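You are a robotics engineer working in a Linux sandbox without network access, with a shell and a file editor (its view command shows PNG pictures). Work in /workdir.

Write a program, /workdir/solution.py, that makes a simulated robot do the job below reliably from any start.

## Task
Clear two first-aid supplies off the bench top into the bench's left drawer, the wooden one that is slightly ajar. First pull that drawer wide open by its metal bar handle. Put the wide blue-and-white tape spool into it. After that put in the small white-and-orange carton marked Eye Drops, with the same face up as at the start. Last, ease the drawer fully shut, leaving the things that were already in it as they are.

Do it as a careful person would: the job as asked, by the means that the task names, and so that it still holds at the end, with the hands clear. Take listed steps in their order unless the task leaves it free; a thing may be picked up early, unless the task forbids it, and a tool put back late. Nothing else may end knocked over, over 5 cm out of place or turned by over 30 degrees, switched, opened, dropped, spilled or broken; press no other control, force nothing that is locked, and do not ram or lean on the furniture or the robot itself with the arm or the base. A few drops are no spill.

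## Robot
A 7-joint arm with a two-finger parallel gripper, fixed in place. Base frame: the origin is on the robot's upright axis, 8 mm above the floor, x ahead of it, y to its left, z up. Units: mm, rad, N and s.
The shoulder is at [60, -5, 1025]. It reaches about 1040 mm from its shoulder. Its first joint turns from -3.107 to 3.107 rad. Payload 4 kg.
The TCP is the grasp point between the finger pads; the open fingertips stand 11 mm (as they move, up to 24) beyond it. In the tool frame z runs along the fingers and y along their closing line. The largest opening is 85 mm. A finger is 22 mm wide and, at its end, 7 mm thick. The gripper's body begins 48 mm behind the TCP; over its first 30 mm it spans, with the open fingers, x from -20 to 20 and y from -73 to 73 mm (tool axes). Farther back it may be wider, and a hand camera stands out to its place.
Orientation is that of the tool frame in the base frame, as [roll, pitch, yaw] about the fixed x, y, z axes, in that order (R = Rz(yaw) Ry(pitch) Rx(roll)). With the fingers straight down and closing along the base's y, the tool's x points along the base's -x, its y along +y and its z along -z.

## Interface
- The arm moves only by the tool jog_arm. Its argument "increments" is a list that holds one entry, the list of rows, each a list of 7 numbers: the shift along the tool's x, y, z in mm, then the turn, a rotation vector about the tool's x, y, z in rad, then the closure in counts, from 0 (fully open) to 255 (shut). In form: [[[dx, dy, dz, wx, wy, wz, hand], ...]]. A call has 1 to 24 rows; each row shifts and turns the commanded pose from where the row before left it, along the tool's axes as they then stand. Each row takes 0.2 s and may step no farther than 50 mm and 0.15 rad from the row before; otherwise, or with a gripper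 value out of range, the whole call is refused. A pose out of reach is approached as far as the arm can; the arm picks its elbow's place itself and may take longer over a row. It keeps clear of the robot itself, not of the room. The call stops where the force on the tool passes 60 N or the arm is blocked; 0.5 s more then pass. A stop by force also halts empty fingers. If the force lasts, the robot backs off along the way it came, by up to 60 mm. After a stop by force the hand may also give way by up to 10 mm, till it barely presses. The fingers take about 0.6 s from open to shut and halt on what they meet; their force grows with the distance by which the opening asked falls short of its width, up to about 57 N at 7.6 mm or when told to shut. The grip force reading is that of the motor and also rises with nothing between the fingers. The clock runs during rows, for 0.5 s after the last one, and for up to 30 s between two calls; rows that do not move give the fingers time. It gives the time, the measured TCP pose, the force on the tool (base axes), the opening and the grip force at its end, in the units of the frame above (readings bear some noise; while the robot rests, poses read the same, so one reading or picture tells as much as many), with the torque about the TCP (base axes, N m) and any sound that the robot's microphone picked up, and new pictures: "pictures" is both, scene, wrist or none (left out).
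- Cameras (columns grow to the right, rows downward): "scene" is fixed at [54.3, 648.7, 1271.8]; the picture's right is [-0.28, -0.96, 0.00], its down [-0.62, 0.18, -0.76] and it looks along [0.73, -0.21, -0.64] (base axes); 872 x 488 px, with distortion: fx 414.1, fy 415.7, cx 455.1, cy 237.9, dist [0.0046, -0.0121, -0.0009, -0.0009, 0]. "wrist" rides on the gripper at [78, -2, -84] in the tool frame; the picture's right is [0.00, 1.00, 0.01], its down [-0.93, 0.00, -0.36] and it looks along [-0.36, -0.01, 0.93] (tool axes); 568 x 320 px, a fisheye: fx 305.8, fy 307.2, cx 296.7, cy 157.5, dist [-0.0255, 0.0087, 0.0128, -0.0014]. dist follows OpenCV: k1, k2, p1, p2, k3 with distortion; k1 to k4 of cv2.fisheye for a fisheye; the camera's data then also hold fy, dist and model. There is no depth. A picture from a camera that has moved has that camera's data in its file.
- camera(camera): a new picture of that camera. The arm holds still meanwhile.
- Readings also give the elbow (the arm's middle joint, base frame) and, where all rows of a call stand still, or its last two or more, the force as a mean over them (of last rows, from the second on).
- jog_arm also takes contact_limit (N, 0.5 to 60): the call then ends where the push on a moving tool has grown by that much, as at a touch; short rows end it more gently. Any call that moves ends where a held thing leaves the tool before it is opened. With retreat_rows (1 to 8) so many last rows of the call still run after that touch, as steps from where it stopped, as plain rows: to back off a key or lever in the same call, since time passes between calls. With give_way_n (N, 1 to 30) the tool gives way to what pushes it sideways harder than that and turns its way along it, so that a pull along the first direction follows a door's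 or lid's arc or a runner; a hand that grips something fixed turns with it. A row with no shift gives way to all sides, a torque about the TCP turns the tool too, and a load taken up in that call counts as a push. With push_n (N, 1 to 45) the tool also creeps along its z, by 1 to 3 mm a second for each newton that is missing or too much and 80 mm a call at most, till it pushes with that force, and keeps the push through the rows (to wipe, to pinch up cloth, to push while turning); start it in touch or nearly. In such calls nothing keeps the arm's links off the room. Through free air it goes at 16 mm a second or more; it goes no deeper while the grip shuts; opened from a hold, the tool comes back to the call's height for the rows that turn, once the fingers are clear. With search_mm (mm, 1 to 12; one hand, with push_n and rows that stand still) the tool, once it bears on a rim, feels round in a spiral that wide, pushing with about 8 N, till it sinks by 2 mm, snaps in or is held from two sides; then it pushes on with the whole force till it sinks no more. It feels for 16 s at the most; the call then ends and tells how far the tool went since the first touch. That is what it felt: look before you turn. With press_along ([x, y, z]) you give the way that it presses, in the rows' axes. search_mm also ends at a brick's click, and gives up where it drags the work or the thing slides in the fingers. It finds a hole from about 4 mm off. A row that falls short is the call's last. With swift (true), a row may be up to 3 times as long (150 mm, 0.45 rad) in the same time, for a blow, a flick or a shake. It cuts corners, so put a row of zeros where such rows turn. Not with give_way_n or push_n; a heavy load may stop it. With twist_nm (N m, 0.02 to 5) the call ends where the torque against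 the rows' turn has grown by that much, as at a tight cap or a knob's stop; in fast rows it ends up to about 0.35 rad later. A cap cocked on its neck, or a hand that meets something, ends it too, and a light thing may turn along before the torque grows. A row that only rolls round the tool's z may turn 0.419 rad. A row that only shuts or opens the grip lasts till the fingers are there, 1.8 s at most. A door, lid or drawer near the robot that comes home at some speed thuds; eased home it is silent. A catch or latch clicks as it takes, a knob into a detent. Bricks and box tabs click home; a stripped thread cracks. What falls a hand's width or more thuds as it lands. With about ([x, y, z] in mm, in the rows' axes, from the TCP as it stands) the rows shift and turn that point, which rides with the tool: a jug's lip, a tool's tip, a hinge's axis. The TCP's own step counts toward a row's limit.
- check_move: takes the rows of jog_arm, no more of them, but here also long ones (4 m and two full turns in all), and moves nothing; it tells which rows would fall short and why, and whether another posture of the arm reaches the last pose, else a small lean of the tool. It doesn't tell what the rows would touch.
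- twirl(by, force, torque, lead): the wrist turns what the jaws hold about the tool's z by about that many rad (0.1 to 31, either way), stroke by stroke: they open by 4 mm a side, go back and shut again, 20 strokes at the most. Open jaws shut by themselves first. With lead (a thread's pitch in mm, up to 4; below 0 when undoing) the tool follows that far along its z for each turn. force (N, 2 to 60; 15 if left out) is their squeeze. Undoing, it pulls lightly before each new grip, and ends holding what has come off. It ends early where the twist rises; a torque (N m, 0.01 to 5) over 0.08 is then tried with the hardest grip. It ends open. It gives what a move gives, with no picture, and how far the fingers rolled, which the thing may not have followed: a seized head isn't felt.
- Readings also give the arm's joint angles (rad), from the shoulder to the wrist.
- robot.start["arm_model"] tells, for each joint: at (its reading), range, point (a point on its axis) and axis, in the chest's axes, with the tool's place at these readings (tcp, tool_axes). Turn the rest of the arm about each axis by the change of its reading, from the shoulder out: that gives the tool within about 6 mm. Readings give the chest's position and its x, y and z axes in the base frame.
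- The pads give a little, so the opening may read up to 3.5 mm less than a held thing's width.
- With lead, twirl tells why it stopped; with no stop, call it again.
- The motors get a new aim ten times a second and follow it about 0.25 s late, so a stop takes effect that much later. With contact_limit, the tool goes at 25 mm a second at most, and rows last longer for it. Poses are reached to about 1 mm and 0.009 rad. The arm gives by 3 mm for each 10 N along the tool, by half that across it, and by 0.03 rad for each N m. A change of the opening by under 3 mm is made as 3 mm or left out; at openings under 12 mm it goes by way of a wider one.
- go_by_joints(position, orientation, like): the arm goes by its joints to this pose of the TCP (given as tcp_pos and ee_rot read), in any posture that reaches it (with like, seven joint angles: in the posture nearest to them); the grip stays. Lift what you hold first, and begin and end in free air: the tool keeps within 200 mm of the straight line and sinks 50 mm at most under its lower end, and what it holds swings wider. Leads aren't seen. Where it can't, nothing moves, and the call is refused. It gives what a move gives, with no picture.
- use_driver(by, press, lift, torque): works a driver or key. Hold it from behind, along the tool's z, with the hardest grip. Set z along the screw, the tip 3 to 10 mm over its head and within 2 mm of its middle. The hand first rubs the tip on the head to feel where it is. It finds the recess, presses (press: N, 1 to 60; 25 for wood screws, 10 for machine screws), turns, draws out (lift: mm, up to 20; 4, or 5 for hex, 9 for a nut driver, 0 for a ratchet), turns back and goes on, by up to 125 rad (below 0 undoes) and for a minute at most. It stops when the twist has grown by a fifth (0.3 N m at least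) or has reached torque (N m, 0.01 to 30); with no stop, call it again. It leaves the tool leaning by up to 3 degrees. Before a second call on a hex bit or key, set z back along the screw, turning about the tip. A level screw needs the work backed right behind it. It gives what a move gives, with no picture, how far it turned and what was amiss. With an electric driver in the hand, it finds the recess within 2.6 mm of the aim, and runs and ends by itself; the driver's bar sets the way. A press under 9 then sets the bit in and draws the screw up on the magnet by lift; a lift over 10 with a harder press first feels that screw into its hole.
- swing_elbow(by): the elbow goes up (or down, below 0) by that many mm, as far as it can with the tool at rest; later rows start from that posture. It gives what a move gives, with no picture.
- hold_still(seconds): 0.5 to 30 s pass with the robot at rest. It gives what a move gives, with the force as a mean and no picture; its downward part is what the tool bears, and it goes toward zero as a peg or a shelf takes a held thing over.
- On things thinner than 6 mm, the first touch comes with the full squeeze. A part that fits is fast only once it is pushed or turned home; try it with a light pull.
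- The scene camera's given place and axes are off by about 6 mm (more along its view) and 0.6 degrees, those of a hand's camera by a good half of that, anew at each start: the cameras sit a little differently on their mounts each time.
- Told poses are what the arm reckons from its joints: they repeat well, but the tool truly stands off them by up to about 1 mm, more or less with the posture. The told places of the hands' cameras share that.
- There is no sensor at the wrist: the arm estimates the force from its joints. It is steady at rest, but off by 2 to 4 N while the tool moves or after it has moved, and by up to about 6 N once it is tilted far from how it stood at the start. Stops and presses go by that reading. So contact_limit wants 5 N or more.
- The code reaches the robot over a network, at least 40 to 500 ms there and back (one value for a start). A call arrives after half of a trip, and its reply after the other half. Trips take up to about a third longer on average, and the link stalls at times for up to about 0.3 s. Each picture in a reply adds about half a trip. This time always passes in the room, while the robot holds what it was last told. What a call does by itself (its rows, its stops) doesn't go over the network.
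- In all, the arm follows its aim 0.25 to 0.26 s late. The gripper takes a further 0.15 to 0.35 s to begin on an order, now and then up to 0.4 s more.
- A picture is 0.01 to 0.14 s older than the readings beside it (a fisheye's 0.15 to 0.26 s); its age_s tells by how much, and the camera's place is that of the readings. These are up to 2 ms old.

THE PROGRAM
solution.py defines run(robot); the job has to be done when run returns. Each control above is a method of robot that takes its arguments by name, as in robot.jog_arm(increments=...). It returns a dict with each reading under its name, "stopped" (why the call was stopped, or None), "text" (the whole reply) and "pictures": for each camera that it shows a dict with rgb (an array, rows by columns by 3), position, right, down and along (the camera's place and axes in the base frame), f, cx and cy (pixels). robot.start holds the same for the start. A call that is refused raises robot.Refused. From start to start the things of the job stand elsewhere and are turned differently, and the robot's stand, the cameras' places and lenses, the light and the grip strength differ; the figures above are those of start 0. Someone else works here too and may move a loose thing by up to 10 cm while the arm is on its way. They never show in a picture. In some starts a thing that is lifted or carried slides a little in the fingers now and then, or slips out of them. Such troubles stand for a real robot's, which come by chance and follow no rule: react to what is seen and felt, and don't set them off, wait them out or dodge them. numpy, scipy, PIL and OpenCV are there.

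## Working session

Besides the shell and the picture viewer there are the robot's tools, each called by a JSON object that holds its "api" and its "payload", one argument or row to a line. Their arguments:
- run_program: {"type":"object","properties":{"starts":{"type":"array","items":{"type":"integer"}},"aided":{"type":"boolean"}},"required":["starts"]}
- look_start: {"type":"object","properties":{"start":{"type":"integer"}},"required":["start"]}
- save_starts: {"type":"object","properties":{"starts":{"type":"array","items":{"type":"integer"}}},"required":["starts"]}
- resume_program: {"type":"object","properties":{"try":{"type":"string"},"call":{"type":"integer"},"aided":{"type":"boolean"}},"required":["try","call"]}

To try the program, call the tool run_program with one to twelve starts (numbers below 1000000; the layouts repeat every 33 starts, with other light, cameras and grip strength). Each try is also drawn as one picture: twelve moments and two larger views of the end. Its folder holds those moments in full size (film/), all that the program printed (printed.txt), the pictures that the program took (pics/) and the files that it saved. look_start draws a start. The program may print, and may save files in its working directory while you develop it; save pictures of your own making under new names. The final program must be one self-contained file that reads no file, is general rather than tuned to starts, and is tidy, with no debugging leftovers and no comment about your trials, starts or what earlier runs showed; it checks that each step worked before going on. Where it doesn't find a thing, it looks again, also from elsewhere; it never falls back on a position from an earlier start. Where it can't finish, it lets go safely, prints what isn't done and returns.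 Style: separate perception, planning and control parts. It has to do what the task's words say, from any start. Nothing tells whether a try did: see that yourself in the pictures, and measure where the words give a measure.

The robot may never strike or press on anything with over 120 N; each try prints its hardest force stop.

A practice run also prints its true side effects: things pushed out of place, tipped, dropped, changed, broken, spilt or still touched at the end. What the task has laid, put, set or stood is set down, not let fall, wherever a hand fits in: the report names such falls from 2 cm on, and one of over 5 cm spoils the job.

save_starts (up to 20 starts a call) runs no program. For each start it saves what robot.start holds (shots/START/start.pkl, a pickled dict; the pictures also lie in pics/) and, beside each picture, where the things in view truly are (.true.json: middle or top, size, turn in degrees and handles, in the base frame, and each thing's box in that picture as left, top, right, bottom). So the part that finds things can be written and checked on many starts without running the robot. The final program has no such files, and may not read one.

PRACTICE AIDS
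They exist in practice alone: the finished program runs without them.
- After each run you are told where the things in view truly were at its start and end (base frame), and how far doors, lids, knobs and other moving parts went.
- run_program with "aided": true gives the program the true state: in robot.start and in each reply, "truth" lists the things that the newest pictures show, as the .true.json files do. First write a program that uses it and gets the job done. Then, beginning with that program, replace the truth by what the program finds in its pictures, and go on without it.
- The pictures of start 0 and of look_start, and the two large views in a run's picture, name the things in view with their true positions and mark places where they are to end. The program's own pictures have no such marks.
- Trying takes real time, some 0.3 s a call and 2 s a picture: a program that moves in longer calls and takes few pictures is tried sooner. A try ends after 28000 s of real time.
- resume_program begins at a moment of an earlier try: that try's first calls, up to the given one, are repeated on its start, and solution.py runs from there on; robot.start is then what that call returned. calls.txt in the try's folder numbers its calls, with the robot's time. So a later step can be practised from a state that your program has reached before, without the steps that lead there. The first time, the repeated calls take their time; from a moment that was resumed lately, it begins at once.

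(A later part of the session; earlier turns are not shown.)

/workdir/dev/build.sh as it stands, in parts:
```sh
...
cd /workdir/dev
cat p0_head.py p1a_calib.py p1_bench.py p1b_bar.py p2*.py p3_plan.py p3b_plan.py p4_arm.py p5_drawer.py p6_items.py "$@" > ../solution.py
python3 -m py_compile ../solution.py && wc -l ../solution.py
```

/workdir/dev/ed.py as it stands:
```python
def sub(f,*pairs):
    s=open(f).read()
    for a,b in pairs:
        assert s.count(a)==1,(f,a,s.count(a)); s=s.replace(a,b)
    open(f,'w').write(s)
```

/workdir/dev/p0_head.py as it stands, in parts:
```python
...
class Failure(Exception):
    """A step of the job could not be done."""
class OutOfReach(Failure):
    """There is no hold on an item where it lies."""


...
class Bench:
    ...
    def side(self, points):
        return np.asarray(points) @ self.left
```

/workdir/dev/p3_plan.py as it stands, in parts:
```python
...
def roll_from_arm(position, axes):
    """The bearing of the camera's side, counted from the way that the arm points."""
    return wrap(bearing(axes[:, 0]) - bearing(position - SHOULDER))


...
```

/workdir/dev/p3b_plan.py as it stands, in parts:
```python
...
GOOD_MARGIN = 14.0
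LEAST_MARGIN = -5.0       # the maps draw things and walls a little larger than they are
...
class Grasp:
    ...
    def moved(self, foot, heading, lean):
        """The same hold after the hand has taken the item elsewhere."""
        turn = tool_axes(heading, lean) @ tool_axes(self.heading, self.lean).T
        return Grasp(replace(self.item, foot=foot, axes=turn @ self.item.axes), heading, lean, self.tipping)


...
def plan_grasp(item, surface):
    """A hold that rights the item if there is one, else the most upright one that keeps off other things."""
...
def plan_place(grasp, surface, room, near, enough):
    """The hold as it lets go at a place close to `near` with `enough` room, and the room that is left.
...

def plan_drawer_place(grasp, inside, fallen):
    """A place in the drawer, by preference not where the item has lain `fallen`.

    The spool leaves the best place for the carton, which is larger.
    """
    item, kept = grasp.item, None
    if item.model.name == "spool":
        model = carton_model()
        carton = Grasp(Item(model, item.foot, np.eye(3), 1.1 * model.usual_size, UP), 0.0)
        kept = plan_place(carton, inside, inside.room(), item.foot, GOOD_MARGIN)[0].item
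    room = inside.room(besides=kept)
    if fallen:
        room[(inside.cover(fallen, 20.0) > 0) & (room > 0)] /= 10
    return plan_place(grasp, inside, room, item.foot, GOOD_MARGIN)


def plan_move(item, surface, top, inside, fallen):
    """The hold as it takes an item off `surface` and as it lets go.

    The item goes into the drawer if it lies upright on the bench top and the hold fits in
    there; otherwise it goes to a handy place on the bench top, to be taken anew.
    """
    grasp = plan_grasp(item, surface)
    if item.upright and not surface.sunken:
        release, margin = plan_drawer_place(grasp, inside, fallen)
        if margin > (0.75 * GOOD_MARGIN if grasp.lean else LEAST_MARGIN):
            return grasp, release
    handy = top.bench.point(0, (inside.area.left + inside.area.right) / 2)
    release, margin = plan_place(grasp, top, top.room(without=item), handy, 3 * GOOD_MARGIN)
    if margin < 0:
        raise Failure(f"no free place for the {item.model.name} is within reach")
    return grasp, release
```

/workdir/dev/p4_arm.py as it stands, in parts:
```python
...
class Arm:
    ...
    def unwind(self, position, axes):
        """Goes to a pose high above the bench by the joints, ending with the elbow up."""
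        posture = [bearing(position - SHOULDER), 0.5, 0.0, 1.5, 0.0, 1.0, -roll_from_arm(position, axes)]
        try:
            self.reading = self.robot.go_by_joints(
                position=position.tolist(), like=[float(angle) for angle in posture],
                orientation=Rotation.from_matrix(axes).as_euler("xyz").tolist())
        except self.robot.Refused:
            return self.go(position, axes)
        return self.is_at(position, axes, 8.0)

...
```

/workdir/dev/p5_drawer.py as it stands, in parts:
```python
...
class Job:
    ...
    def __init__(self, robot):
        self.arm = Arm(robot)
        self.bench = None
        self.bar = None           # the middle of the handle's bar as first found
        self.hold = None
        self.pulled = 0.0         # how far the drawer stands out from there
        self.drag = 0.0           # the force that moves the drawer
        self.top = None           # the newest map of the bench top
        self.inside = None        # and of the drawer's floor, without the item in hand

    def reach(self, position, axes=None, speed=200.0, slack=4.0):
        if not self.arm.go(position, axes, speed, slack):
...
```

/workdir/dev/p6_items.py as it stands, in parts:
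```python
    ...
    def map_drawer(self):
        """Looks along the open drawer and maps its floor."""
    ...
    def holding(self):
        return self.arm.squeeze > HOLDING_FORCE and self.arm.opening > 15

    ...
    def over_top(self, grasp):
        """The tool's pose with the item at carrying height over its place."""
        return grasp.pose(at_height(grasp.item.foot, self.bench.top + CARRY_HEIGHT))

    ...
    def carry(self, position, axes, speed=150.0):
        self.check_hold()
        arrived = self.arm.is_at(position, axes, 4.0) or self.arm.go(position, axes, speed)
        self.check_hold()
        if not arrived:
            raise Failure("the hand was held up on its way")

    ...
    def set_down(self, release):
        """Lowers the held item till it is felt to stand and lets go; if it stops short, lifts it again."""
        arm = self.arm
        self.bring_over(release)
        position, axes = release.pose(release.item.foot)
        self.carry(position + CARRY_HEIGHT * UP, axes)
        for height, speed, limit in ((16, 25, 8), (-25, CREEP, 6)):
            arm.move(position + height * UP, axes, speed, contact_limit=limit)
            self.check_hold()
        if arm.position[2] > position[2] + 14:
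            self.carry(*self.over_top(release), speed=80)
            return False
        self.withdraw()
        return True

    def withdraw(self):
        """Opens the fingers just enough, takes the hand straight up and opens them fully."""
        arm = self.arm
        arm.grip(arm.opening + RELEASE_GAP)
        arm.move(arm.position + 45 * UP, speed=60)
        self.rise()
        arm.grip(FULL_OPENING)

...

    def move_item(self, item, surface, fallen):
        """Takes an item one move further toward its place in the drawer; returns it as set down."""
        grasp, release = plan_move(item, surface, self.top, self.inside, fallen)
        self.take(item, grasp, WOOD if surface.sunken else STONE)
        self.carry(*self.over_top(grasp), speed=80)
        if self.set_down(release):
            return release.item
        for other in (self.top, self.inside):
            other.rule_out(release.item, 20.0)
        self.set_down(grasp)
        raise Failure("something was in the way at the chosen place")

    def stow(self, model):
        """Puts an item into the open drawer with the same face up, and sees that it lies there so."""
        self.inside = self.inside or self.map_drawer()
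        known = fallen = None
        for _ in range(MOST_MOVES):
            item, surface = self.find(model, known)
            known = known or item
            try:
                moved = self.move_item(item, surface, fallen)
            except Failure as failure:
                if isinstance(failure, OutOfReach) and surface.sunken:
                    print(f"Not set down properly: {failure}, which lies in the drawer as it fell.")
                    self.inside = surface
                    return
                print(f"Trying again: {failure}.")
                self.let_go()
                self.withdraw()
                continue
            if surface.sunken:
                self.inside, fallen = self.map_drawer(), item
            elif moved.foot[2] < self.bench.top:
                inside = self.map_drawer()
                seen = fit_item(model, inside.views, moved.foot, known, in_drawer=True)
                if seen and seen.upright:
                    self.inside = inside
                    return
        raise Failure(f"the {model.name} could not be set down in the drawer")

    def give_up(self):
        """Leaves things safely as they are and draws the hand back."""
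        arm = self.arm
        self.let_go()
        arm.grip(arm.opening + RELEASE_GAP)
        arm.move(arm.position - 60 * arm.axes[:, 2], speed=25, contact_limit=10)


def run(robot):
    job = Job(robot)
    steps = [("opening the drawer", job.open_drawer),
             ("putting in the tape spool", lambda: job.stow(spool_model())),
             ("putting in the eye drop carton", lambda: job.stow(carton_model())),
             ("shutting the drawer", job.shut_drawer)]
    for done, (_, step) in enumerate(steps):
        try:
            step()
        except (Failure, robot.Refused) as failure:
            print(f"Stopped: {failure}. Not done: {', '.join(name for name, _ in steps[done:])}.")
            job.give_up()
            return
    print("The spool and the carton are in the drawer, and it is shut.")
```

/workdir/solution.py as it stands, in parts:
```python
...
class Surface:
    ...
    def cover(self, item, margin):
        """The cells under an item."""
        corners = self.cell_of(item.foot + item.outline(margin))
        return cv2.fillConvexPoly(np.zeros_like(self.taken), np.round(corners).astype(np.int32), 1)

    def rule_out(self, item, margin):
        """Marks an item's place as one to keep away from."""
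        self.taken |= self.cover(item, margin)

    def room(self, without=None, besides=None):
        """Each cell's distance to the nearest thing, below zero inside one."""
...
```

```bash
cd /workdir && cat > dev/t_flip.py <<'E'
import re,sys,glob
for f in sorted(glob.glob('/workdir/runs/%s*/trace.txt'%sys.argv[1])):
    L=open(f).read().split('\n'); prev=None; pl=None
    for i,l in enumerate(L):
        m=re.search(r' q \[([^\]]*)\]',l)
        if not m: continue
        q=[float(x) for x in m.group(1).split()]
        st=(abs(q[4])>2.2)
        if prev is not None and st!=prev:
            print(f.split('/')[-2],i,'FLIP' if st else 'back'); 
            if st or len(sys.argv)>2: print('   ',pl[:170]); print('   ',l[:170])
        prev=st; pl=l
E
python3 dev/t_flip.py 04 | head -120
```

```text
040_start41 270 FLIP
        jog 1  t 216.1 [618.0, -17.8, 883.3] F [-1.4, 1.7, 1.0] w 85.2 0.1 q [ 0.2  0.6  0.3  2.3  0.2 -0.7 -0.3]  
        go_   t 223.5 [738.3, -23.0, 883.9] F [-0.6, -0.3, 1.4] w 85.2 0.0 q [ 0.2  1.1  0.8  0.7  2.5 -1.5 -1.3]  
040_start41 307 back
040_start41 316 FLIP
        jog 4  t 257.0 [617.7, 201.3, 666.0] F [-0.5, 1.2, 0.4] w 40.5 0.1 q [ 0.7  1.3  0.8  1.3  2.2 -1.  -2.3]  
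        jog 8  t 259.3 [617.3, 200.3, 843.7] F [0.0, -0.8, -0.5] w 40.5 0.0 q [ 0.8  1.   1.   1.2  2.3 -1.3 -2.4]  
040_start41 323 back
041_start45 332 FLIP
        jog 1  t 305.4 [313.9, -560.1, 819.4] F [1.1, -0.2, -0.3] w 85.3 0.0 q [ 1.8 -0.7  3.   1.8  0.5  0.2 -0.4]  
        jog 5  t 311.1 [374.6, -463.0, 817.0] F [-2.1, -0.9, 0.5] w 85.3 0.1 q [ 1.3 -1.6  1.8  2.4  2.7  1.5 -1.6]  
041_start45 338 back
041_start45 344 FLIP
        jog 1  t 323.3 [940.7, -180.1, 813.6] F [-1.5, -0.5, 0.7] w 85.3 0.1 q [ 2.6 -1.6  1.6  0.8  2.   0.9 -0.6]  
        jog 3  t 324.7 [929.4, -76.3, 816.5] F [0.0, -1.4, -1.0] w 85.3 0.0 q [ 2.5 -1.6  1.6  1.2  2.4  0.8 -1.1]  
041_start45 349 back
041_start48 393 FLIP
        jog 1  t 417.0 [720.0, 159.4, 864.3] F [-0.4, 0.9, -0.2] w 85.2 0.1 q [ 0.1  0.8 -0.3  1.3  0.4  0.7 -0.2]  
        go_   t 425.3 [548.9, -70.4, 864.6] F [0.4, 1.7, 0.6] w 85.2 0.1 q [ 0.5  0.9  1.2  1.6  2.3 -1.2  2.3]  
041_start48 394 back
042_start45 555 FLIP
        jog 2  t 463.1 [785.9, 406.1, 843.3] F [1.6, -0.9, 0.1] w 85.3 0.1 q [ 0.6  1.2  0.2  0.6 -0.2  0.9  0.1]  
        go_   t 471.6 [619.4, 175.5, 843.5] F [2.0, -0.5, 2.1] w 85.3 0.0 q [ 0.7  1.   1.   1.3  2.3 -1.3 -0.9]  
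042_start45 558 back
042_start45 569 FLIP
        jog 4  t 479.9 [618.7, 176.2, 680.3] F [0.2, 0.5, 0.4] w 66.0 0.1 q [ 0.7  1.2  0.8  1.3  2.2 -1.  -0.8]  
        jog 6  t 481.8 [618.8, 176.2, 803.1] F [1.0, 1.0, 0.5] w 66.0 0.0 q [ 0.7  1.   0.9  1.3  2.3 -1.2 -0.9]  
042_start45 576 back
042_start46 688 FLIP
        jog 1  t 608.6 [618.1, -115.6, 835.1] F [1.4, 2.7, -0.4] w 85.1 0.1 q [ 0.   0.8  0.3  2.3  0.1 -0.8 -0.3]  
        go_   t 616.5 [713.7, -142.1, 835.0] F [2.6, 0.8, 0.6] w 85.1 0.2 q [-0.5  1.2 -0.9  0.8 -2.3 -1.4  1.3]  
042_start46 718 back
042_start50 427 FLIP
        jog 1  t 352.1 [628.8, -15.8, 855.1] F [2.4, -0.7, -0.5] w 85.1 0.1 q [-0.4  0.8 -0.4  2.3 -0.2 -0.9  0.4]  
        go_   t 360.1 [737.9, -9.7, 854.1] F [-0.1, 1.1, -0.6] w 85.1 0.0 q [-0.1  1.1  0.3  0.9  2.3 -1.4  1.9]  
042_start50 490 back
042_start50 760 FLIP
        jog 1  t 685.1 [589.5, -293.7, 854.8] F [0.9, -1.0, -0.1] w 85.1 0.1 q [-0.8  0.8 -0.4  2.2 -0.2 -0.8  0.4]  
        go_   t 693.2 [678.2, -354.1, 854.2] F [0.3, -0.6, -0.2] w 85.1 0.1 q [-0.7  1.2  0.3  0.6  2.3 -1.4  1.8]  
042_start50 795 back
042_start53 271 FLIP
        jog 12  t 221.6 [480.7, -228.0, 701.6] F [-0.3, -1.0, -1.2] w 35.5 18.7 q [-1.   1.2 -0.9  1.7 -2.  -0.9 -2.5]  
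        jog 15  t 225.2 [554.5, -317.5, 701.4] F [-1.1, -0.3, -0.7] w 35.3 18.8 q [-0.6  1.1 -0.1  1.3 -3.1 -0.8 -3.1]  ['out of reach, approached as far as the arm can: row 
042_start53 302 back
042_start55 327 FLIP
        jog 1  t 277.5 [738.4, 478.0, 838.5] F [-0.4, -1.9, -0.5] w 85.1 0.0 q [ 0.6  1.2 -0.2  0.6  0.3  0.9 -0.1]  
        go_   t 288.2 [635.8, 221.9, 839.9] F [-0.8, -1.5, 1.4] w 85.1 0.1 q [ 0.2  1.  -0.6  1.1 -2.4 -1.3 -2.1]  
042_start55 330 back
042_start55 342 FLIP
        jog 4  t 300.0 [636.2, 220.4, 641.3] F [-2.4, -0.2, 0.0] w 71.3 0.0 q [ 0.2  1.3 -0.5  1.1 -2.2 -1.  -2.2]  
        jog 7  t 302.1 [636.6, 220.7, 801.7] F [-2.1, -0.4, -0.4] w 71.3 0.1 q [ 0.2  1.1 -0.6  1.1 -2.4 -1.2 -2.1]  
042_start55 349 back
042_start55 377 FLIP
        jog 1  t 331.8 [739.0, 477.3, 838.3] F [-1.1, -1.3, -0.1] w 85.1 0.0 q [ 0.6  1.2 -0.2  0.6  0.2  0.9 -0.1]  
        go_   t 341.4 [636.6, 222.0, 840.2] F [-2.4, -0.4, 0.5] w 85.1 0.0 q [ 0.2  1.  -0.6  1.1 -2.4 -1.3 -2.1]  
042_start55 380 back
042_start55 392 FLIP
        jog 4  t 353.3 [637.1, 220.5, 642.5] F [-3.2, -0.8, -1.4] w 71.3 0.0 q [ 0.2  1.3 -0.5  1.1 -2.2 -1.  -2.2]  
        jog 7  t 355.4 [636.9, 220.6, 800.1] F [-2.8, 0.4, -0.7] w 71.3 0.0 q [ 0.2  1.1 -0.6  1.1 -2.3 -1.2 -2.1]  
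042_start55 399 back
042_start55 427 FLIP
        jog 2  t 385.0 [738.8, 477.9, 840.6] F [-1.3, -0.3, -0.2] w 85.1 0.0 q [ 0.6  1.2 -0.2  0.6  0.2  0.9 -0.1]  
        go_   t 393.6 [636.8, 221.8, 840.0] F [-2.0, -1.6, 1.3] w 85.1 0.1 q [ 0.2  1.  -0.6  1.1 -2.4 -1.3 -2.1]  
042_start55 430 back
042_start55 450 FLIP
        jog 1  t 416.8 [635.6, 219.8, 584.8] F [-2.1, 0.6, 0.2] w 39.3 17.2 q [ 0.3  1.4 -0.5  1.1 -2.2 -0.9 -2.2]  
        jog 13  t 420.1 [638.7, 222.1, 790.1] F [-1.8, -1.1, -0.2] w 39.3 16.9 q [ 0.2  1.1 -0.6  1.1 -2.3 -1.2 -2.1]  
042_start55 487 back
042_start55 844 FLIP
        jog 2  t 774.2 [739.3, 478.0, 840.3] F [-0.4, -1.6, -0.3] w 85.1 0.0 q [ 0.6  1.2 -0.2  0.6  0.3  0.9 -0.1]  
        go_   t 782.5 [543.1, 143.1, 839.9] F [-1.3, 0.0, -0.8] w 85.1 0.0 q [ 0.8  0.9  1.   1.6  2.4 -1.1 -0.7]  
042_start55 847 back
042_start55 867 FLIP
        jog 1  t 805.4 [542.9, 142.9, 580.6] F [-1.8, -1.1, 2.0] w 55.1 8.8 q [ 0.7  1.3  0.7  1.6  2.  -0.7 -0.4]  
        jog 13  t 808.7 [543.6, 143.5, 785.9] F [-1.9, -0.1, -1.9] w 55.1 8.7 q [ 0.8  0.9  0.9  1.7  2.3 -1.  -0.6]  
042_start55 872 back
```

```bash
cd /workdir/dev && cat > /tmp/q7.py <<'E'
import sys; sys.path.insert(0,'/workdir/dev'); sys.path.insert(0,'/workdir')
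import pickle,numpy as np
from scipy.spatial.transform import Rotation
np.set_printoptions(suppress=True,precision=2,linewidth=200)
L=pickle.load(open('/workdir/runs/042_start53/log.pkl','rb'))
for e in L[::3]:
    st=e['st']; q=np.array(st['joint angles']); R=Rotation.from_euler('xyz',st['ee_rot']).as_matrix(); p=np.array(st['tcp_pos'])
    roll=(np.arctan2(R[1,0],R[0,0])-np.arctan2(p[1],p[0]-60)+np.pi)%(2*np.pi)-np.pi
    print(e['tag'].ljust(18),q,'roll %.2f'%roll)
E
python3 /tmp/q7.py; cat t_q.py; grep -n "like\|arm_model" -r *.py | grep -v likeness | head
```

```text
                   [-0.21  0.62  0.39  1.78 -0.31  0.81 -2.38] roll -2.67
calibrate_camera   [-0.39  1.08  0.2   0.83 -0.3   0.55  0.17] roll 0.00
find_bench         [-0.96  0.42 -0.62  2.19 -0.41  0.25  1.14] roll 0.56
sight_bar          [ 0.8   1.56  0.84  1.71  0.12 -0.01 -0.08] roll 0.87
map_drawer         [-0.6   0.94  0.01  2.3   0.01 -0.48 -0.01] roll 0.01
map_drawer         [-0.02  0.98 -0.    1.83 -0.06 -0.06  0.07] roll 0.00
find_on_top        [-0.27  0.75  0.34  1.5  -0.61  0.38  0.5 ] roll 0.01
find_on_top        [-0.28  0.96  0.2   1.58 -0.65  0.25  0.57] roll 0.00
held               [-0.14  1.37  0.41  0.55 -0.42  1.27 -0.39] roll -0.52
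map_drawer         [-0.62  0.94 -0.01  2.31 -0.01 -0.48  0.01] roll -0.00
map_drawer         [-0.03  0.98 -0.01  1.83 -0.09 -0.05  0.1 ] roll 0.00
held               [-1.03  1.16 -0.92  1.73 -1.98 -0.91 -2.48] roll 1.57
map_drawer         [-0.2   0.94 -0.02  2.06 -0.03 -0.24  0.04] roll 0.00
take               [-0.72  1.3  -0.16  1.9   0.18 -0.56  0.31] roll 0.26
held               [-0.46  1.05  0.13  1.56 -0.3  -0.01  0.08] roll -0.13
map_drawer         [-0.39  0.94 -0.02  2.23 -0.04 -0.41  0.04] roll 0.00
map_drawer         [ 0.12  1.06  0.01  1.53 -0.08  0.17  0.07] roll 0.00
map_drawer         [-0.2   0.94 -0.03  2.06 -0.04 -0.25  0.07] roll 0.00
find_on_top        [-0.11  0.89  0.24  1.16 -0.35  0.56  0.24] roll 0.00
find_on_top        [-0.31  0.94  0.18  1.63 -0.7   0.2   0.63] roll 0.00
take               [-0.5   1.32  0.29  0.66 -0.3   1.19  0.11] roll -0.00
held               [-0.47  0.92  0.07  1.68 -0.11  0.55  0.94] roll 0.85
map_drawer         [-0.4   0.94 -0.02  2.23 -0.02 -0.41  0.04] roll 0.00
map_drawer         [ 0.11  1.06  0.01  1.54 -0.07  0.16  0.07] roll 0.00
find_on_top        [-0.56  0.7   0.3   1.6  -0.65  0.32  0.56] roll -0.00
find_on_top        [-0.64  1.14 -0.34  1.97 -0.14 -0.88  0.4 ] roll -0.00
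held               [-0.53  1.09 -0.27  1.31  0.24  0.58  0.3 ] roll 0.41
map_drawer         [-0.19  0.94 -0.01  2.07 -0.03 -0.26  0.05] roll 0.01
find_on_top        [-0.1   0.89  0.26  1.16 -0.37  0.56  0.24] roll -0.00
find_on_top        [-0.11  0.93  0.15  1.66 -0.63  0.18  0.57] roll -0.00
take               [-0.14  1.38  0.86  0.69 -0.88  1.3  -0.82] roll -1.12
held               [-0.03  1.01  0.49  1.54 -0.62  0.75  1.38] roll 0.90
map_drawer         [-0.4   0.93 -0.03  2.22 -0.04 -0.4   0.06] roll 0.00
map_drawer         [ 0.13  1.06  0.02  1.54 -0.1   0.15  0.09] roll 0.00
import sys,glob,re,os,numpy as np
np.set_printoptions(precision=1,suppress=True,linewidth=200)
for pat in sys.argv[1:]:
  for d in sorted(glob.glob('/workdir/runs/'+pat+'*')):
    Q=[];st=[];first=None
    for l in open(d+'/trace.txt'):
        if l.startswith('>> '): st.append(l.split()[1])
        m=re.search(r' t ([\d.]+) .* q \[(.*?)\]',l)
        if m and 'stow' in st and 'shut_drawer' not in st:
            q=np.array(m.group(2).split(),float); Q.append(q)
            if first is None and (q[5]<0 or abs(q[4])>1.4): first=(st[-1],m.group(1),q)
    Q=np.array(Q)
    if len(Q): print(os.path.basename(d),'q2max %.1f |q3| %.1f |q5| %.1f q6min %.1f |q7| %.1f'%(Q[:,1].max(),abs(Q[:,2]).max(),abs(Q[:,4]).max(),Q[:,5].min(),abs(Q[:,6]).max()),first or '')
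collect_v1.py:541:                position=position.tolist(), like=[float(angle) for angle in posture],
explore1.py:43:    A.st=robot.go_by_joints(position=list(p),orientation=list(Rot.from_matrix(R).as_euler('xyz')),like=[az,0.3,0,1.6,0,1.0,0]); A.show('joints'); print(A.st['text'])
hf.py:39:    o=_refine(*a,**k); note('   refine',o[0],'like %.2f'%o[1]); return o
hooks.py:39:    o=_refine(*a,**k); note('   refine',o[0],'like %.2f'%o[1]); return o
n_fit.py:127:    out = [(fine.match(item), like, item) for m, like, item in out]
p2_items.py:16:    """What an item looks like. Its facets are (corners, normal, colour) and span -1 to 1."""
p2_items.py:84:    return np.stack([x, y, np.zeros_like(x)], -1) + centre
p2_items.py:91:        return np.zeros_like(colours), shown
p2_items.py:125:    """Places on a level grid that look like the item from above, best first."""
p2_items.py:224:    # Where two faces look nearly alike, the one that usually lies up is given the benefit.
```

```bash
cd /workdir/dev && python3 - <<'E'
from ed import sub
sub('p4_arm.py',("0.0, 1.0, -roll_from_arm(position, axes)]","0.0, 1.0, roll_from_arm(position, axes)]"))
E
ls ../runs/042_start46; python3 t_ev.py 042_start46 80 | grep -v "fit None" | cut -c1-250; python3 t_ev.py 042_start56 80 | grep -v "fit None" | cut -c1-250; cat ../runs/042_start46/printed.txt
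```

```text
calls.txt
film
film.png
log.pkl
pics
printed.txt
solution.py
state.pkl
trace.txt
== 042_start46
   INJECT 3 7
   FAIL carry the item slipped out of the fingers
   FAIL set_down the item slipped out of the fingers
   TRUE@27 tape [651 187 562] yaw-7 tilt0 [549 575]
   new [[651,188,548]]
   fit spool foot[650 188 549] up[0 0 1] yaw84 size[38 38 25] top[0 0 1]
   grasp lean0 
   set_down True
   TRUE@37 tape [ 709 -139  718] yaw-50 tilt0 [705 731]
   new []
   fit spool foot[ 709 -137 705 ] up[0 0 1] yaw54 size[38 38 25] top[0 0 1]
   grasp lean0 
   set_down True
   TRUE@58 tape [596  71 562] yaw12 tilt0 [549 575]
   fit spool foot[596 72 548] up[0 0 1] yaw18 size[38 38 25] top[0 0 1]
   stow None
   fit carton foot[830 -94 705 ] up[0 0 1] yaw153 size[55 32 28] top[0 0 1]
   grasp lean16 
   INJECT 0 5
   FAIL carry the item slipped out of the fingers
   FAIL set_down the item slipped out of the fingers
   TRUE@73 eye  [454  56 563] yaw151 tilt0 [549 578]
   new [[449,61,548],[487,47,548]]
   fit carton foot[453 56 548] up[0 0 1] yaw151 size[55 32 28] top[0 0 1]
   grasp lean0 
   set_down True
   TRUE@83 eye  [ 713 -143  720] yaw80 tilt0 [705 734]
   new []
   fit carton foot[ 713 -141 705 ] up[0 0 1] yaw80 size[54 31 29] top[0 0 1]
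   grasp lean0 
   set_down True
   TRUE@104 eye  [509 -13 563] yaw-145 tilt0 [549 578]
   fit carton foot[509 -12 548] up[0 0 1] yaw-145 size[55 32 28] top[0 0 1]
   stow None
   TRUE@109 eye  [ 769 -237  563] yaw-145 tilt0 [549 578]
== 042_start56
   INJECT 0 4
   FAIL carry the item slipped out of the fingers
   FAIL set_down the item slipped out of the fingers
   TRUE@27 tape [247 542 585] yaw-147 tilt90 [559 611]
   new [[243,543,564]]
   fit spool foot[245 542 564] up[0 1 0] yaw33 size[40 40 30] top[0 0 1]
   grasp lean0 
   FAIL move_item no free place for the spool is within reac
   new [[243,543,564]]
   fit spool foot[245 542 563] up[0 1 0] yaw33 size[40 40 30] top[0 0 1]
   grasp lean0 
   FAIL move_item no free place for the spool is within reac
   new [[243,543,564]]
   fit spool foot[245 542 564] up[0 1 0] yaw33 size[40 40 30] top[0 0 1]
   grasp lean0 
   FAIL move_item no free place for the spool is within reac
   new [[243,543,564]]
   fit spool foot[245 542 564] up[0 1 0] yaw33 size[40 40 30] top[0 0 1]
   grasp lean0 
   FAIL move_item no free place for the spool is within reac
   new [[243,543,564]]
   fit spool foot[245 542 564] up[0 1 0] yaw33 size[40 40 30] top[0 0 1]
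   grasp lean0 
   FAIL move_item no free place for the spool is within reac
   new [[243,543,564]]
   fit spool foot[245 542 564] up[0 1 0] yaw33 size[40 40 30] top[0 0 1]
   grasp lean0 
   FAIL move_item no free place for the spool is within reac
   new [[243,543,564]]
   fit spool foot[245 542 564] up[0 1 0] yaw33 size[40 40 30] top[0 0 1]
   grasp lean0 
   FAIL move_item no free place for the spool is within reac
   new [[243,543,564]]
   fit spool foot[245 541 563] up[0 1 0] yaw32 size[40 40 30] top[0 0 1]
   grasp lean0 
   FAIL move_item no free place for the spool is within reac
   new [[243,543,564]]
   fit spool foot[245 542 564] up[0 1 0] yaw33 size[40 40 30] top[0 0 1]
   grasp lean0 
   FAIL move_item no free place for the spool is within reac
   new [[243,543,564]]
   fit spool foot[245 542 563] up[0 1 0] yaw33 size[40 40 30] top[0 0 1]
   grasp lean0 
   FAIL move_item no free place for the spool is within reac
   new [[243,543,564]]
   fit spool foot[245 542 564] up[0 1 0] yaw33 size[40 40 30] top[0 0 1]
   grasp lean0 
   FAIL move_item no free place for the spool is within reac
   FAIL stow the spool could not be set down in the drawer
Trying again: the item slipped out of the fingers.
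Trying again: the item slipped out of the fingers.
The spool and the carton are in the drawer, and it is shut.
```

```bash
cd /workdir/dev && python3 - <<'E'
from ed import sub
sub('p3b_plan.py',
('''def plan_drawer_place(grasp, inside, fallen):
    """A place in the drawer, by preference not where the item has lain `fallen`.

    The spool leaves the best place for the carton, which is larger.
    """
''','''def plan_drawer_place(grasp, inside):
    """A place in the drawer; the spool leaves the best one for the carton, which is larger."""
'''),
('''    room = inside.room(besides=kept)
    if fallen:
        room[(inside.cover(fallen, 20.0) > 0) & (room > 0)] /= 10
    return plan_place(grasp, inside, room, item.foot, GOOD_MARGIN)
''','''    return plan_place(grasp, inside, inside.room(besides=kept), item.foot, GOOD_MARGIN)
'''),
('def plan_move(item, surface, top, inside, fallen):','def plan_move(item, surface, top, inside):'),
('''    there; otherwise it goes to a handy place on the bench top, to be taken anew.
    """
    grasp = plan_grasp(item, surface)
    if item.upright and not surface.sunken:
        release, margin = plan_drawer_place(grasp, inside, fallen)
        if margin > (0.75 * GOOD_MARGIN if grasp.lean else LEAST_MARGIN):
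            return grasp, release
''','''    there; otherwise it goes to a handy place on the bench top, to be taken anew. Without
    such a place a tight one in the drawer will do, where the spool may also lie on its side.
    """
    grasp = plan_grasp(item, surface)
    stowed, fit = (None, -np.inf) if surface.sunken else plan_drawer_place(grasp, inside)
    if item.upright and fit > (0.75 * GOOD_MARGIN if grasp.lean else LEAST_MARGIN):
        return grasp, stowed
'''),
('''    if margin < 0:
        raise Failure(f"no free place for the {item.model.name} is within reach")
    return grasp, release
''','''    if margin > 0:
        return grasp, release
    if fit > LEAST_MARGIN and (stowed.item.upright or item.model.name == "spool"):
        return grasp, stowed
    raise OutOfReach(f"no free place for the {item.model.name} is within reach")
'''))
sub('p0_head.py',('"""There is no hold on an item where it lies."""','"""There is no hold on an item where it lies, or no place to take it to."""'))
sub('p6_items.py',
('''            self.carry(*self.over_top(release), speed=80)
            return False
        self.withdraw()
        return True
''','''            self.carry(*self.over_top(release), speed=80)
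            raise Failure("something was in the way at the chosen place")
        self.withdraw()
'''),
('def move_item(self, item, surface, fallen):','def move_item(self, item, surface):'),
('self.top, self.inside, fallen)','self.top, self.inside)'),
('''        if self.set_down(release):
            return release.item
        for other in (self.top, self.inside):
            other.rule_out(release.item, 20.0)
        self.set_down(grasp)
        raise Failure("something was in the way at the chosen place")
''','''        try:
            self.set_down(release)
        except Failure:
            if self.holding():
                self.top.rule_out(release.item, 20.0)
                self.inside.rule_out(release.item, 20.0)
                self.set_down(grasp)
            raise
        return release.item
'''),
('known = fallen = None','known = None'),
('self.move_item(item, surface, fallen)','self.move_item(item, surface)'),
('''                    print(f"Not set down properly: {failure}, which lies in the drawer as it fell.")
''','''                    self.undone.append(f"setting the {model.name} down; it lies in the drawer as it fell")
'''),
('self.inside, fallen = self.map_drawer(), item','self.inside = self.map_drawer()'),
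('if seen and seen.upright:','if seen and (seen.upright or not moved.upright):'),
('''            print(f"Stopped: {failure}. Not done: {', '.join(name for name, _ in steps[done:])}.")
            job.give_up()
            return
    print("The spool and the carton are in the drawer, and it is shut.")''',
'''            print(f"Stopped: {failure}.")
            job.undone += [name for name, _ in steps[done:]]
            job.give_up()
            break
    for name in job.undone:
        print(f"Not done: {name}.")
    if not job.undone:
        print("The spool and the carton are in the drawer, and it is shut.")'''))
sub('p5_drawer.py',("without the item in hand\n","without the item in hand\n        self.undone = []          # what has to be reported as not done\n"))
E
./build.sh hooks.py; grep -n "fallen\|INJECT" ../solution.py
```

```text
1677 ../solution.py
```

{"api": "run_program", "payload": {
  "starts": [52,57,58,59,60,61,62,63],
  "aided": true
}}

```text
start 52: the program ran to its end; ended at 404 s after 263 calls; force stops 0; side effects: none; picture: runs/043_start52/film.png
truly, at the start (base frame, mm): left bench drawer middle [895.0, 83.0, 589.0], slid to 42.7 (shut 0.0, open 353.0); tape spool middle [747.0, -225.0, 729.0], turned -93.0 degrees; eye drop carton middle [633.0, -123.0, 731.0], turned 51.0 degrees
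truly, at the end (base frame, mm): left bench drawer middle [927.0, 55.0, 589.0], slid to 0.0 (shut 0.0, open 353.0)
truly, parts that move: left bench drawer slides from 0 (shut) to 353 (open) mm: 42.7 at the start, -0 to 352.5 on the way, 0 at the end; right bench drawer slides from 0 (shut) to 353 (open) mm: 0 at the start, 0 to 0 on the way, 0 at the end
The spool and the carton are in the drawer, and it is shut.

start 57: the program ran to its end; ended at 373 s after 251 calls; force stops 0; side effects: none; picture: runs/043_start57/film.png
truly, at the start (base frame, mm): left bench drawer middle [799.0, 352.0, 557.0], slid to 38.9 (shut 0.0, open 321.0); tape spool middle [721.0, 101.0, 690.0], turned -150.0 degrees; eye drop carton middle [848.0, 148.0, 693.0], turned 31.0 degrees
truly, at the end (base frame, mm): left bench drawer middle [837.0, 348.0, 557.0], slid to 0.0 (shut 0.0, open 321.0)
truly, parts that move: left bench drawer slides from 0 (shut) to 321 (open) mm: 38.9 at the start, 0 to 321 on the way, 0 at the end; right bench drawer slides from 0 (shut) to 321 (open) mm: 0 at the start, 0 to 0 on the way, 0 at the end
The spool and the carton are in the drawer, and it is shut.

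start 58: the program ran to its end; ended at 336 s after 245 calls; force stops 0; side effects: none; picture: runs/043_start58/film.png
truly, at the start (base frame, mm): left bench drawer middle [866.0, -280.0, 616.0], slid to 38.2 (shut 0.0, open 315.0); tape spool middle [692.0, -485.0, 763.0], turned 7.0 degrees; eye drop carton middle [762.0, -297.0, 764.0], turned 95.0 degrees
truly, at the end (base frame, mm): left bench drawer middle [893.0, -307.0, 616.0], slid to -0.0 (shut 0.0, open 315.0)
truly, parts that move: left bench drawer slides from 0 (shut) to 315 (open) mm: 38.2 at the start, -0 to 315.2 on the way, -0 at the end; right bench drawer slides from 0 (shut) to 315 (open) mm: 0 at the start, 0 to 0 on the way, 0 at the end
The spool and the carton are in the drawer, and it is shut.

start 59: the program ran to its end; ended at 403 s after 248 calls; force stops 0; side effects: none; picture: runs/043_start59/film.png
truly, at the start (base frame, mm): left bench drawer middle [296.0, -783.0, 575.0], slid to 36.9 (shut 0.0, open 305.0); tape spool middle [83.0, -876.0, 712.0], turned -178.0 degrees; eye drop carton middle [38.0, -716.0, 713.0], turned 48.0 degrees
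truly, at the end (base frame, mm): left bench drawer middle [292.0, -819.0, 575.0], slid to 0.0 (shut 0.0, open 305.0)
truly, parts that move: left bench drawer slides from 0 (shut) to 305 (open) mm: 36.9 at the start, -0 to 304.5 on the way, 0 at the end; right bench drawer slides from 0 (shut) to 305 (open) mm: 0 at the start, 0 to 0 on the way, 0 at the end
The spool and the carton are in the drawer, and it is shut.

start 60: the program ran to its end; ended at 354 s after 257 calls; force stops 0; side effects: none; picture: runs/043_start60/film.png
truly, at the start (base frame, mm): left bench drawer middle [917.0, -151.0, 599.0], slid to 37.3 (shut 0.0, open 307.0); tape spool middle [828.0, -219.0, 743.0], turned -109.0 degrees; eye drop carton middle [770.0, -301.0, 745.0], turned 58.0 degrees
truly, at the end (base frame, mm): left bench drawer middle [940.0, -180.0, 599.0], slid to -0.0 (shut 0.0, open 307.0)
truly, parts that move: left bench drawer slides from 0 (shut) to 307 (open) mm: 37.3 at the start, -0 to 307.4 on the way, -0 at the end; right bench drawer slides from 0 (shut) to 307 (open) mm: 0 at the start, 0 to 0 on the way, 0 at the end
The spool and the carton are in the drawer, and it is shut.

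start 61: the program ran to its end; ended at 59 s after 36 calls; force stops 0; side effects: none; picture: runs/043_start61/film.png
truly, at the start (base frame, mm): left bench drawer middle [880.0, -10.0, 632.0], slid to 41.5 (shut 0.0, open 343.0); tape spool middle [776.0, -110.0, 786.0], turned 29.0 degrees; eye drop carton middle [826.0, -168.0, 788.0], turned -108.0 degrees
truly, at the end (base frame, mm): left bench drawer middle [880.0, -10.0, 632.0], slid to 41.5 (shut 0.0, open 343.0); tape spool middle [776.0, -110.0, 786.0], turned 29.0 degrees; eye drop carton middle [826.0, -168.0, 788.0], turned -108.0 degrees
truly, parts that move: left bench drawer slides from 0 (shut) to 343 (open) mm: 41.5 at the start, 41.5 to 41.5 on the way, 41.5 at the end
Stopped: the hand did not get to [854.0, 497.0, 780.0].
Not done: opening the drawer.
Not done: putting in the tape spool.
Not done: putting in the eye drop carton.
Not done: shutting the drawer.

start 62: the program ran to its end; ended at 384 s after 248 calls; force stops 0; side effects: none; picture: runs/043_start62/film.png
truly, at the start (base frame, mm): left bench drawer middle [364.0, -763.0, 669.0], slid to 42.4 (shut 0.0, open 350.0); tape spool middle [346.0, -656.0, 828.0], turned 43.0 degrees; eye drop carton middle [214.0, -750.0, 830.0], turned -149.0 degrees
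truly, at the end (base frame, mm): left bench drawer middle [362.0, -806.0, 669.0], slid to -0.0 (shut 0.0, open 350.0)
truly, parts that move: left bench drawer slides from 0 (shut) to 350 (open) mm: 42.4 at the start, -0 to 350.1 on the way, -0 at the end
The spool and the carton are in the drawer, and it is shut.

start 63: the program ran to its end; ended at 434 s after 298 calls; force stops 0; side effects: none; picture: runs/043_start63/film.png
truly, at the start (base frame, mm): left bench drawer middle [378.0, 726.0, 519.0], slid to 37.5 (shut 0.0, open 309.0); tape spool middle [480.0, 640.0, 644.0], turned 37.0 degrees; eye drop carton middle [410.0, 628.0, 646.0], turned 35.0 degrees
truly, at the end (base frame, mm): left bench drawer middle [408.0, 749.0, 519.0], slid to -0.0 (shut 0.0, open 309.0)
truly, parts that move: left bench drawer slides from 0 (shut) to 309 (open) mm: 37.5 at the start, -0 to 309.3 on the way, -0 at the end; right bench drawer slides from 0 (shut) to 309 (open) mm: 0 at the start, 0 to 0 on the way, 0 at the end
Trying again: the item slipped out of the fingers.
The spool and the carton are in the drawer, and it is shut.
```

```bash
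cd /workdir/dev && cut -c1-250 ../runs/043_start61/trace.txt; python3 rep.py 043; python3 t_flip.py 043; python3 t_ev.py 043_start63 80 | grep -v "fit None" | cut -c1-200
```

```text
   pic 0  wrist
>> open_drawer
>> find_bench
    jog 1  t 1.4 [465.1, -74.4, 1064.2] F [-0.2, 0.1, -0.2] w 85.2 0.0 q [ 0.2  0.3  0.5  1.5 -0.1  1.4 -2.8]  
   pic 1 find_bench scene
   pic 2 find_bench wrist
<< left_end 760.0
    go_   t 12.0 [603.7, -97.3, 1119.9] F [-2.1, -2.0, -0.1] w 85.2 0.0 q [-0.1  0.3  0.2  1.3 -0.1  1.2  0.1]  
>> calibrate_camera
    jog 7  t 14.3 [810.3, -242.5, 1109.6] F [-2.8, -1.3, -0.7] w 85.2 0.1 q [-0.2  0.7  0.2  0.8 -0.2  1.   0.1]  
    jog 1  t 15.4 [810.0, -242.0, 1109.7] F [-2.9, -0.9, -0.8] w 85.2 0.1 q [-0.2  0.7  0.2  0.8 -0.2  1.   0.1]  
   pic 3 calibrate_camera wrist
<< camera_shift array([-1. , 1.2, 3.8])
<< calibrate_camera None
    jog 4  t 17.6 [679.5, -176.5, 1122.0] F [-1.8, 0.0, -0.8] w 85.2 0.1 q [-0.2  0.6  0.2  0.8 -0.1  1.4  0.1]  
    jog 1  t 18.6 [679.9, -176.7, 1122.1] F [-2.0, -0.2, -1.1] w 85.2 0.0 q [-0.2  0.6  0.2  0.8 -0.1  1.4  0.1]  
   pic 4 find_bench wrist
    jog 3  t 21.3 [608.7, -98.3, 1118.3] F [-2.3, -0.9, -0.7] w 85.2 0.2 q [-0.1  0.3  0.2  1.3 -0.1  1.2  0.1]  
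    jog 1  t 23.1 [608.7, -98.3, 1118.2] F [-2.4, -0.9, -0.8] w 85.2 0.1 q [-0.1  0.3  0.2  1.3 -0.1  1.2  0.1]  
   pic 5 find_bench wrist
    jog 12  t 26.9 [461.0, -2.2, 1119.6] F [0.1, -2.2, -0.8] w 85.2 0.1 q [-0.3  0.1 -0.1  1.5 -0.3  1.4  1.5]  
    jog 1  t 27.9 [461.4, -2.3, 1119.1] F [0.4, -2.6, -1.2] w 85.2 0.0 q [-0.3  0.1 -0.1  1.5 -0.3  1.4  1.5]  
   pic 6 find_bench wrist
<< fit_bench Bench(yaw=(-0.6808480746582399), offset=(526.4449268390251), top=(769.4710019851615))
>> follow_edge
<< left_end 960.0
    jog 14  t 33.0 [865.8, 338.0, 1033.3] F [-1.8, -0.8, -1.6] w 85.2 0.1 q [ 0.4  1.   0.2  0.6 -0.2  0.8  0.1]  
    jog 1  t 34.8 [865.1, 338.8, 1031.8] F [-1.8, -1.3, -1.8] w 85.2 0.0 q [ 0.5  1.   0.2  0.6 -0.2  0.8  0.1]  
   pic 7 follow_edge wrist
<< left_end 1260.0
    jog 4  t 36.9 [889.1, 464.1, 1041.5] F [-0.2, -2.5, -0.2] w 85.2 0.0 q [ 0.5  1.   0.1  0.8 -0.3  0.2  0.2]  
    jog 1  t 38.0 [889.3, 463.7, 1042.4] F [-0.3, -1.5, 0.3] w 85.2 0.2 q [ 0.5  1.   0.1  0.8 -0.3  0.2  0.2]  
   pic 8 follow_edge wrist
<< left_end 1260.0
<< follow_edge 1260.0
<< find_bench 1260.0
>> find_handle
<< plan_bar_hold BarHold(bench=Bench(yaw=(-0.6808480746582399), offset=(526.4449268390251), top=(769.4710019851615)), sign=1, swing=0.5235987755982988, open_slope=0.9599310885968813, ahead=8.0)
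    jog 9  t 41.3 [778.0, 375.3, 969.2] F [-2.9, -1.1, 0.1] w 85.2 0.0 q [1.  0.9 0.7 1.2 0.2 0.4 0.2]  
>> sight_bar
    jog 5  t 43.4 [790.1, 419.7, 779.6] F [-0.4, -1.2, -0.5] w 85.2 0.0 q [ 1.   1.3  0.8  1.   0.1  0.3 -0. ]  
    jog 1  t 44.4 [790.3, 419.3, 779.6] F [-0.6, -1.1, -0.3] w 85.2 0.0 q [ 1.   1.3  0.8  1.   0.1  0.3 -0. ]  
   pic 9 sight_bar wrist
<< sight_bar (array([747.4, 494.2, 852.1]), None)
<< plan_bar_hold BarHold(bench=Bench(yaw=(-0.6808480746582399), offset=(526.4449268390251), top=(769.4710019851615)), sign=1, swing=0.5235987755982988, open_slope=0.9599310885968813, ahead=8.0)
    jog 4  t 46.5 [840.4, 453.0, 889.6] F [-2.0, -2.6, 0.1] w 85.2 0.1 q [0.9 1.3 0.7 0.6 0.1 0.6 0.2]  
>> sight_bar
    jog 3  t 49.5 [852.7, 491.9, 789.6] F [-2.1, -2.0, -0.5] w 85.2 0.0 q [0.8 1.6 0.8 0.  0.  0.9 0.1]  ['out of reach, approached as far as the arm can: row 3 (row 3: joint 4 at its end (1 is at the shoulder); short by 11.0 mm and 0.0 rad)']
    jog 1  t 50.5 [852.7, 491.9, 789.7] F [-2.2, -2.0, -0.5] w 85.2 0.0 q [0.8 1.6 0.8 0.  0.  0.9 0.1]  
    jog 1  t 51.6 [852.4, 492.9, 787.4] F [-2.4, -1.7, -1.7] w 85.2 0.1 q [0.8 1.6 0.8 0.  0.  0.9 0.1]  ['out of reach, approached as far as the arm can: row 1 (row 1: joint 4 at its end (1 is at the shoulder); short by 9.0 mm and 0.017 rad)']
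    jog 1  t 52.6 [852.0, 492.9, 786.8] F [-2.2, -1.8, -1.9] w 85.2 0.1 q [0.8 1.6 0.8 0.  0.  0.9 0.1]  
    jog 1  t 53.7 [851.9, 492.9, 786.1] F [-2.6, -1.5, -1.4] w 85.2 0.0 q [0.8 1.6 0.8 0.  0.  0.9 0.1]  ['out of reach, approached as far as the arm can: row 1 (row 1: joint 4 at its end (1 is at the shoulder); short by 7.0 mm and 0.017 rad)']
    jog 1  t 54.7 [851.9, 493.0, 786.3] F [-2.5, -1.6, -1.3] w 85.2 0.0 q [0.8 1.6 0.8 0.  0.  0.9 0.1]  
<< FAIL sight_bar the hand did not get to [854.0, 497.0, 780.0]
<< FAIL find_handle the hand did not get to [854.0, 497.0, 780.0]
<< FAIL open_drawer the hand did not get to [854.0, 497.0, 780.0]
>> give_up
>> let_go
<< let_go None
    jog 1  t 55.8 [851.9, 492.9, 786.2] F [-2.5, -1.4, -1.2] w 85.2 0.1 q [0.8 1.6 0.8 0.  0.  0.9 0.1]  
    jog 13 {'contact_limit': 10} t 59.2 [803.3, 493.4, 820.8] F [-1.1, -1.4, 0.8] w 85.2 0.0 q [1.  1.4 0.8 0.7 0.1 0.6 0. ]  
<< give_up None
043_start52 | lean4 m22 sq5.9 slid1/tilt0 | lean0 m25 sq8.0 slid1/tilt0 shut0.5 shut3.1
043_start57 | lean0 m21 sq21.3 slid1/tilt0 | lean20 m26 sq16.6 slid0/tilt0 THUD@353.4 shut-12.2 shut-0.6
043_start58 | lean20 m24 sq18.3 slid2/tilt0 | lean12 m20 sq14.1 slid1/tilt0 shut-1.7 shut1.1
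043_start59 | lean32 m17 sq20.3 slid1/tilt0 | lean4 m16 sq16.2 slid1/tilt0 shut-1.6 shut0.0
043_start60 | lean20 m13 sq18.2 slid2/tilt0 | lean12 m27 sq7.9 slid0/tilt0 shut-4.1 shut-0.1
043_start61 [FAIL sight_bar the hand did not get to [854.0, 497.0, 780.0]]
043_start62 | lean8 m26 sq17.9 slid2/tilt0 | lean16 m19 sq6.5 slid0/tilt1 shut-0.2 shut2.2
043_start63 | lean12 m18 sq17.5 slid1/tilt1 | lean4 m16 sq14.4 [stopped in row 6: the held thing left the tool @265.1] [FAIL carry the item slipped out of the fingers] [FAIL set_down the item slipped out of the fingers] lean0 m17 sq14.0 slid4/tilt1 [!! go_by_joints it found no way there; nothing moved] shut-3.6 shut0.6
== 043_start63
```

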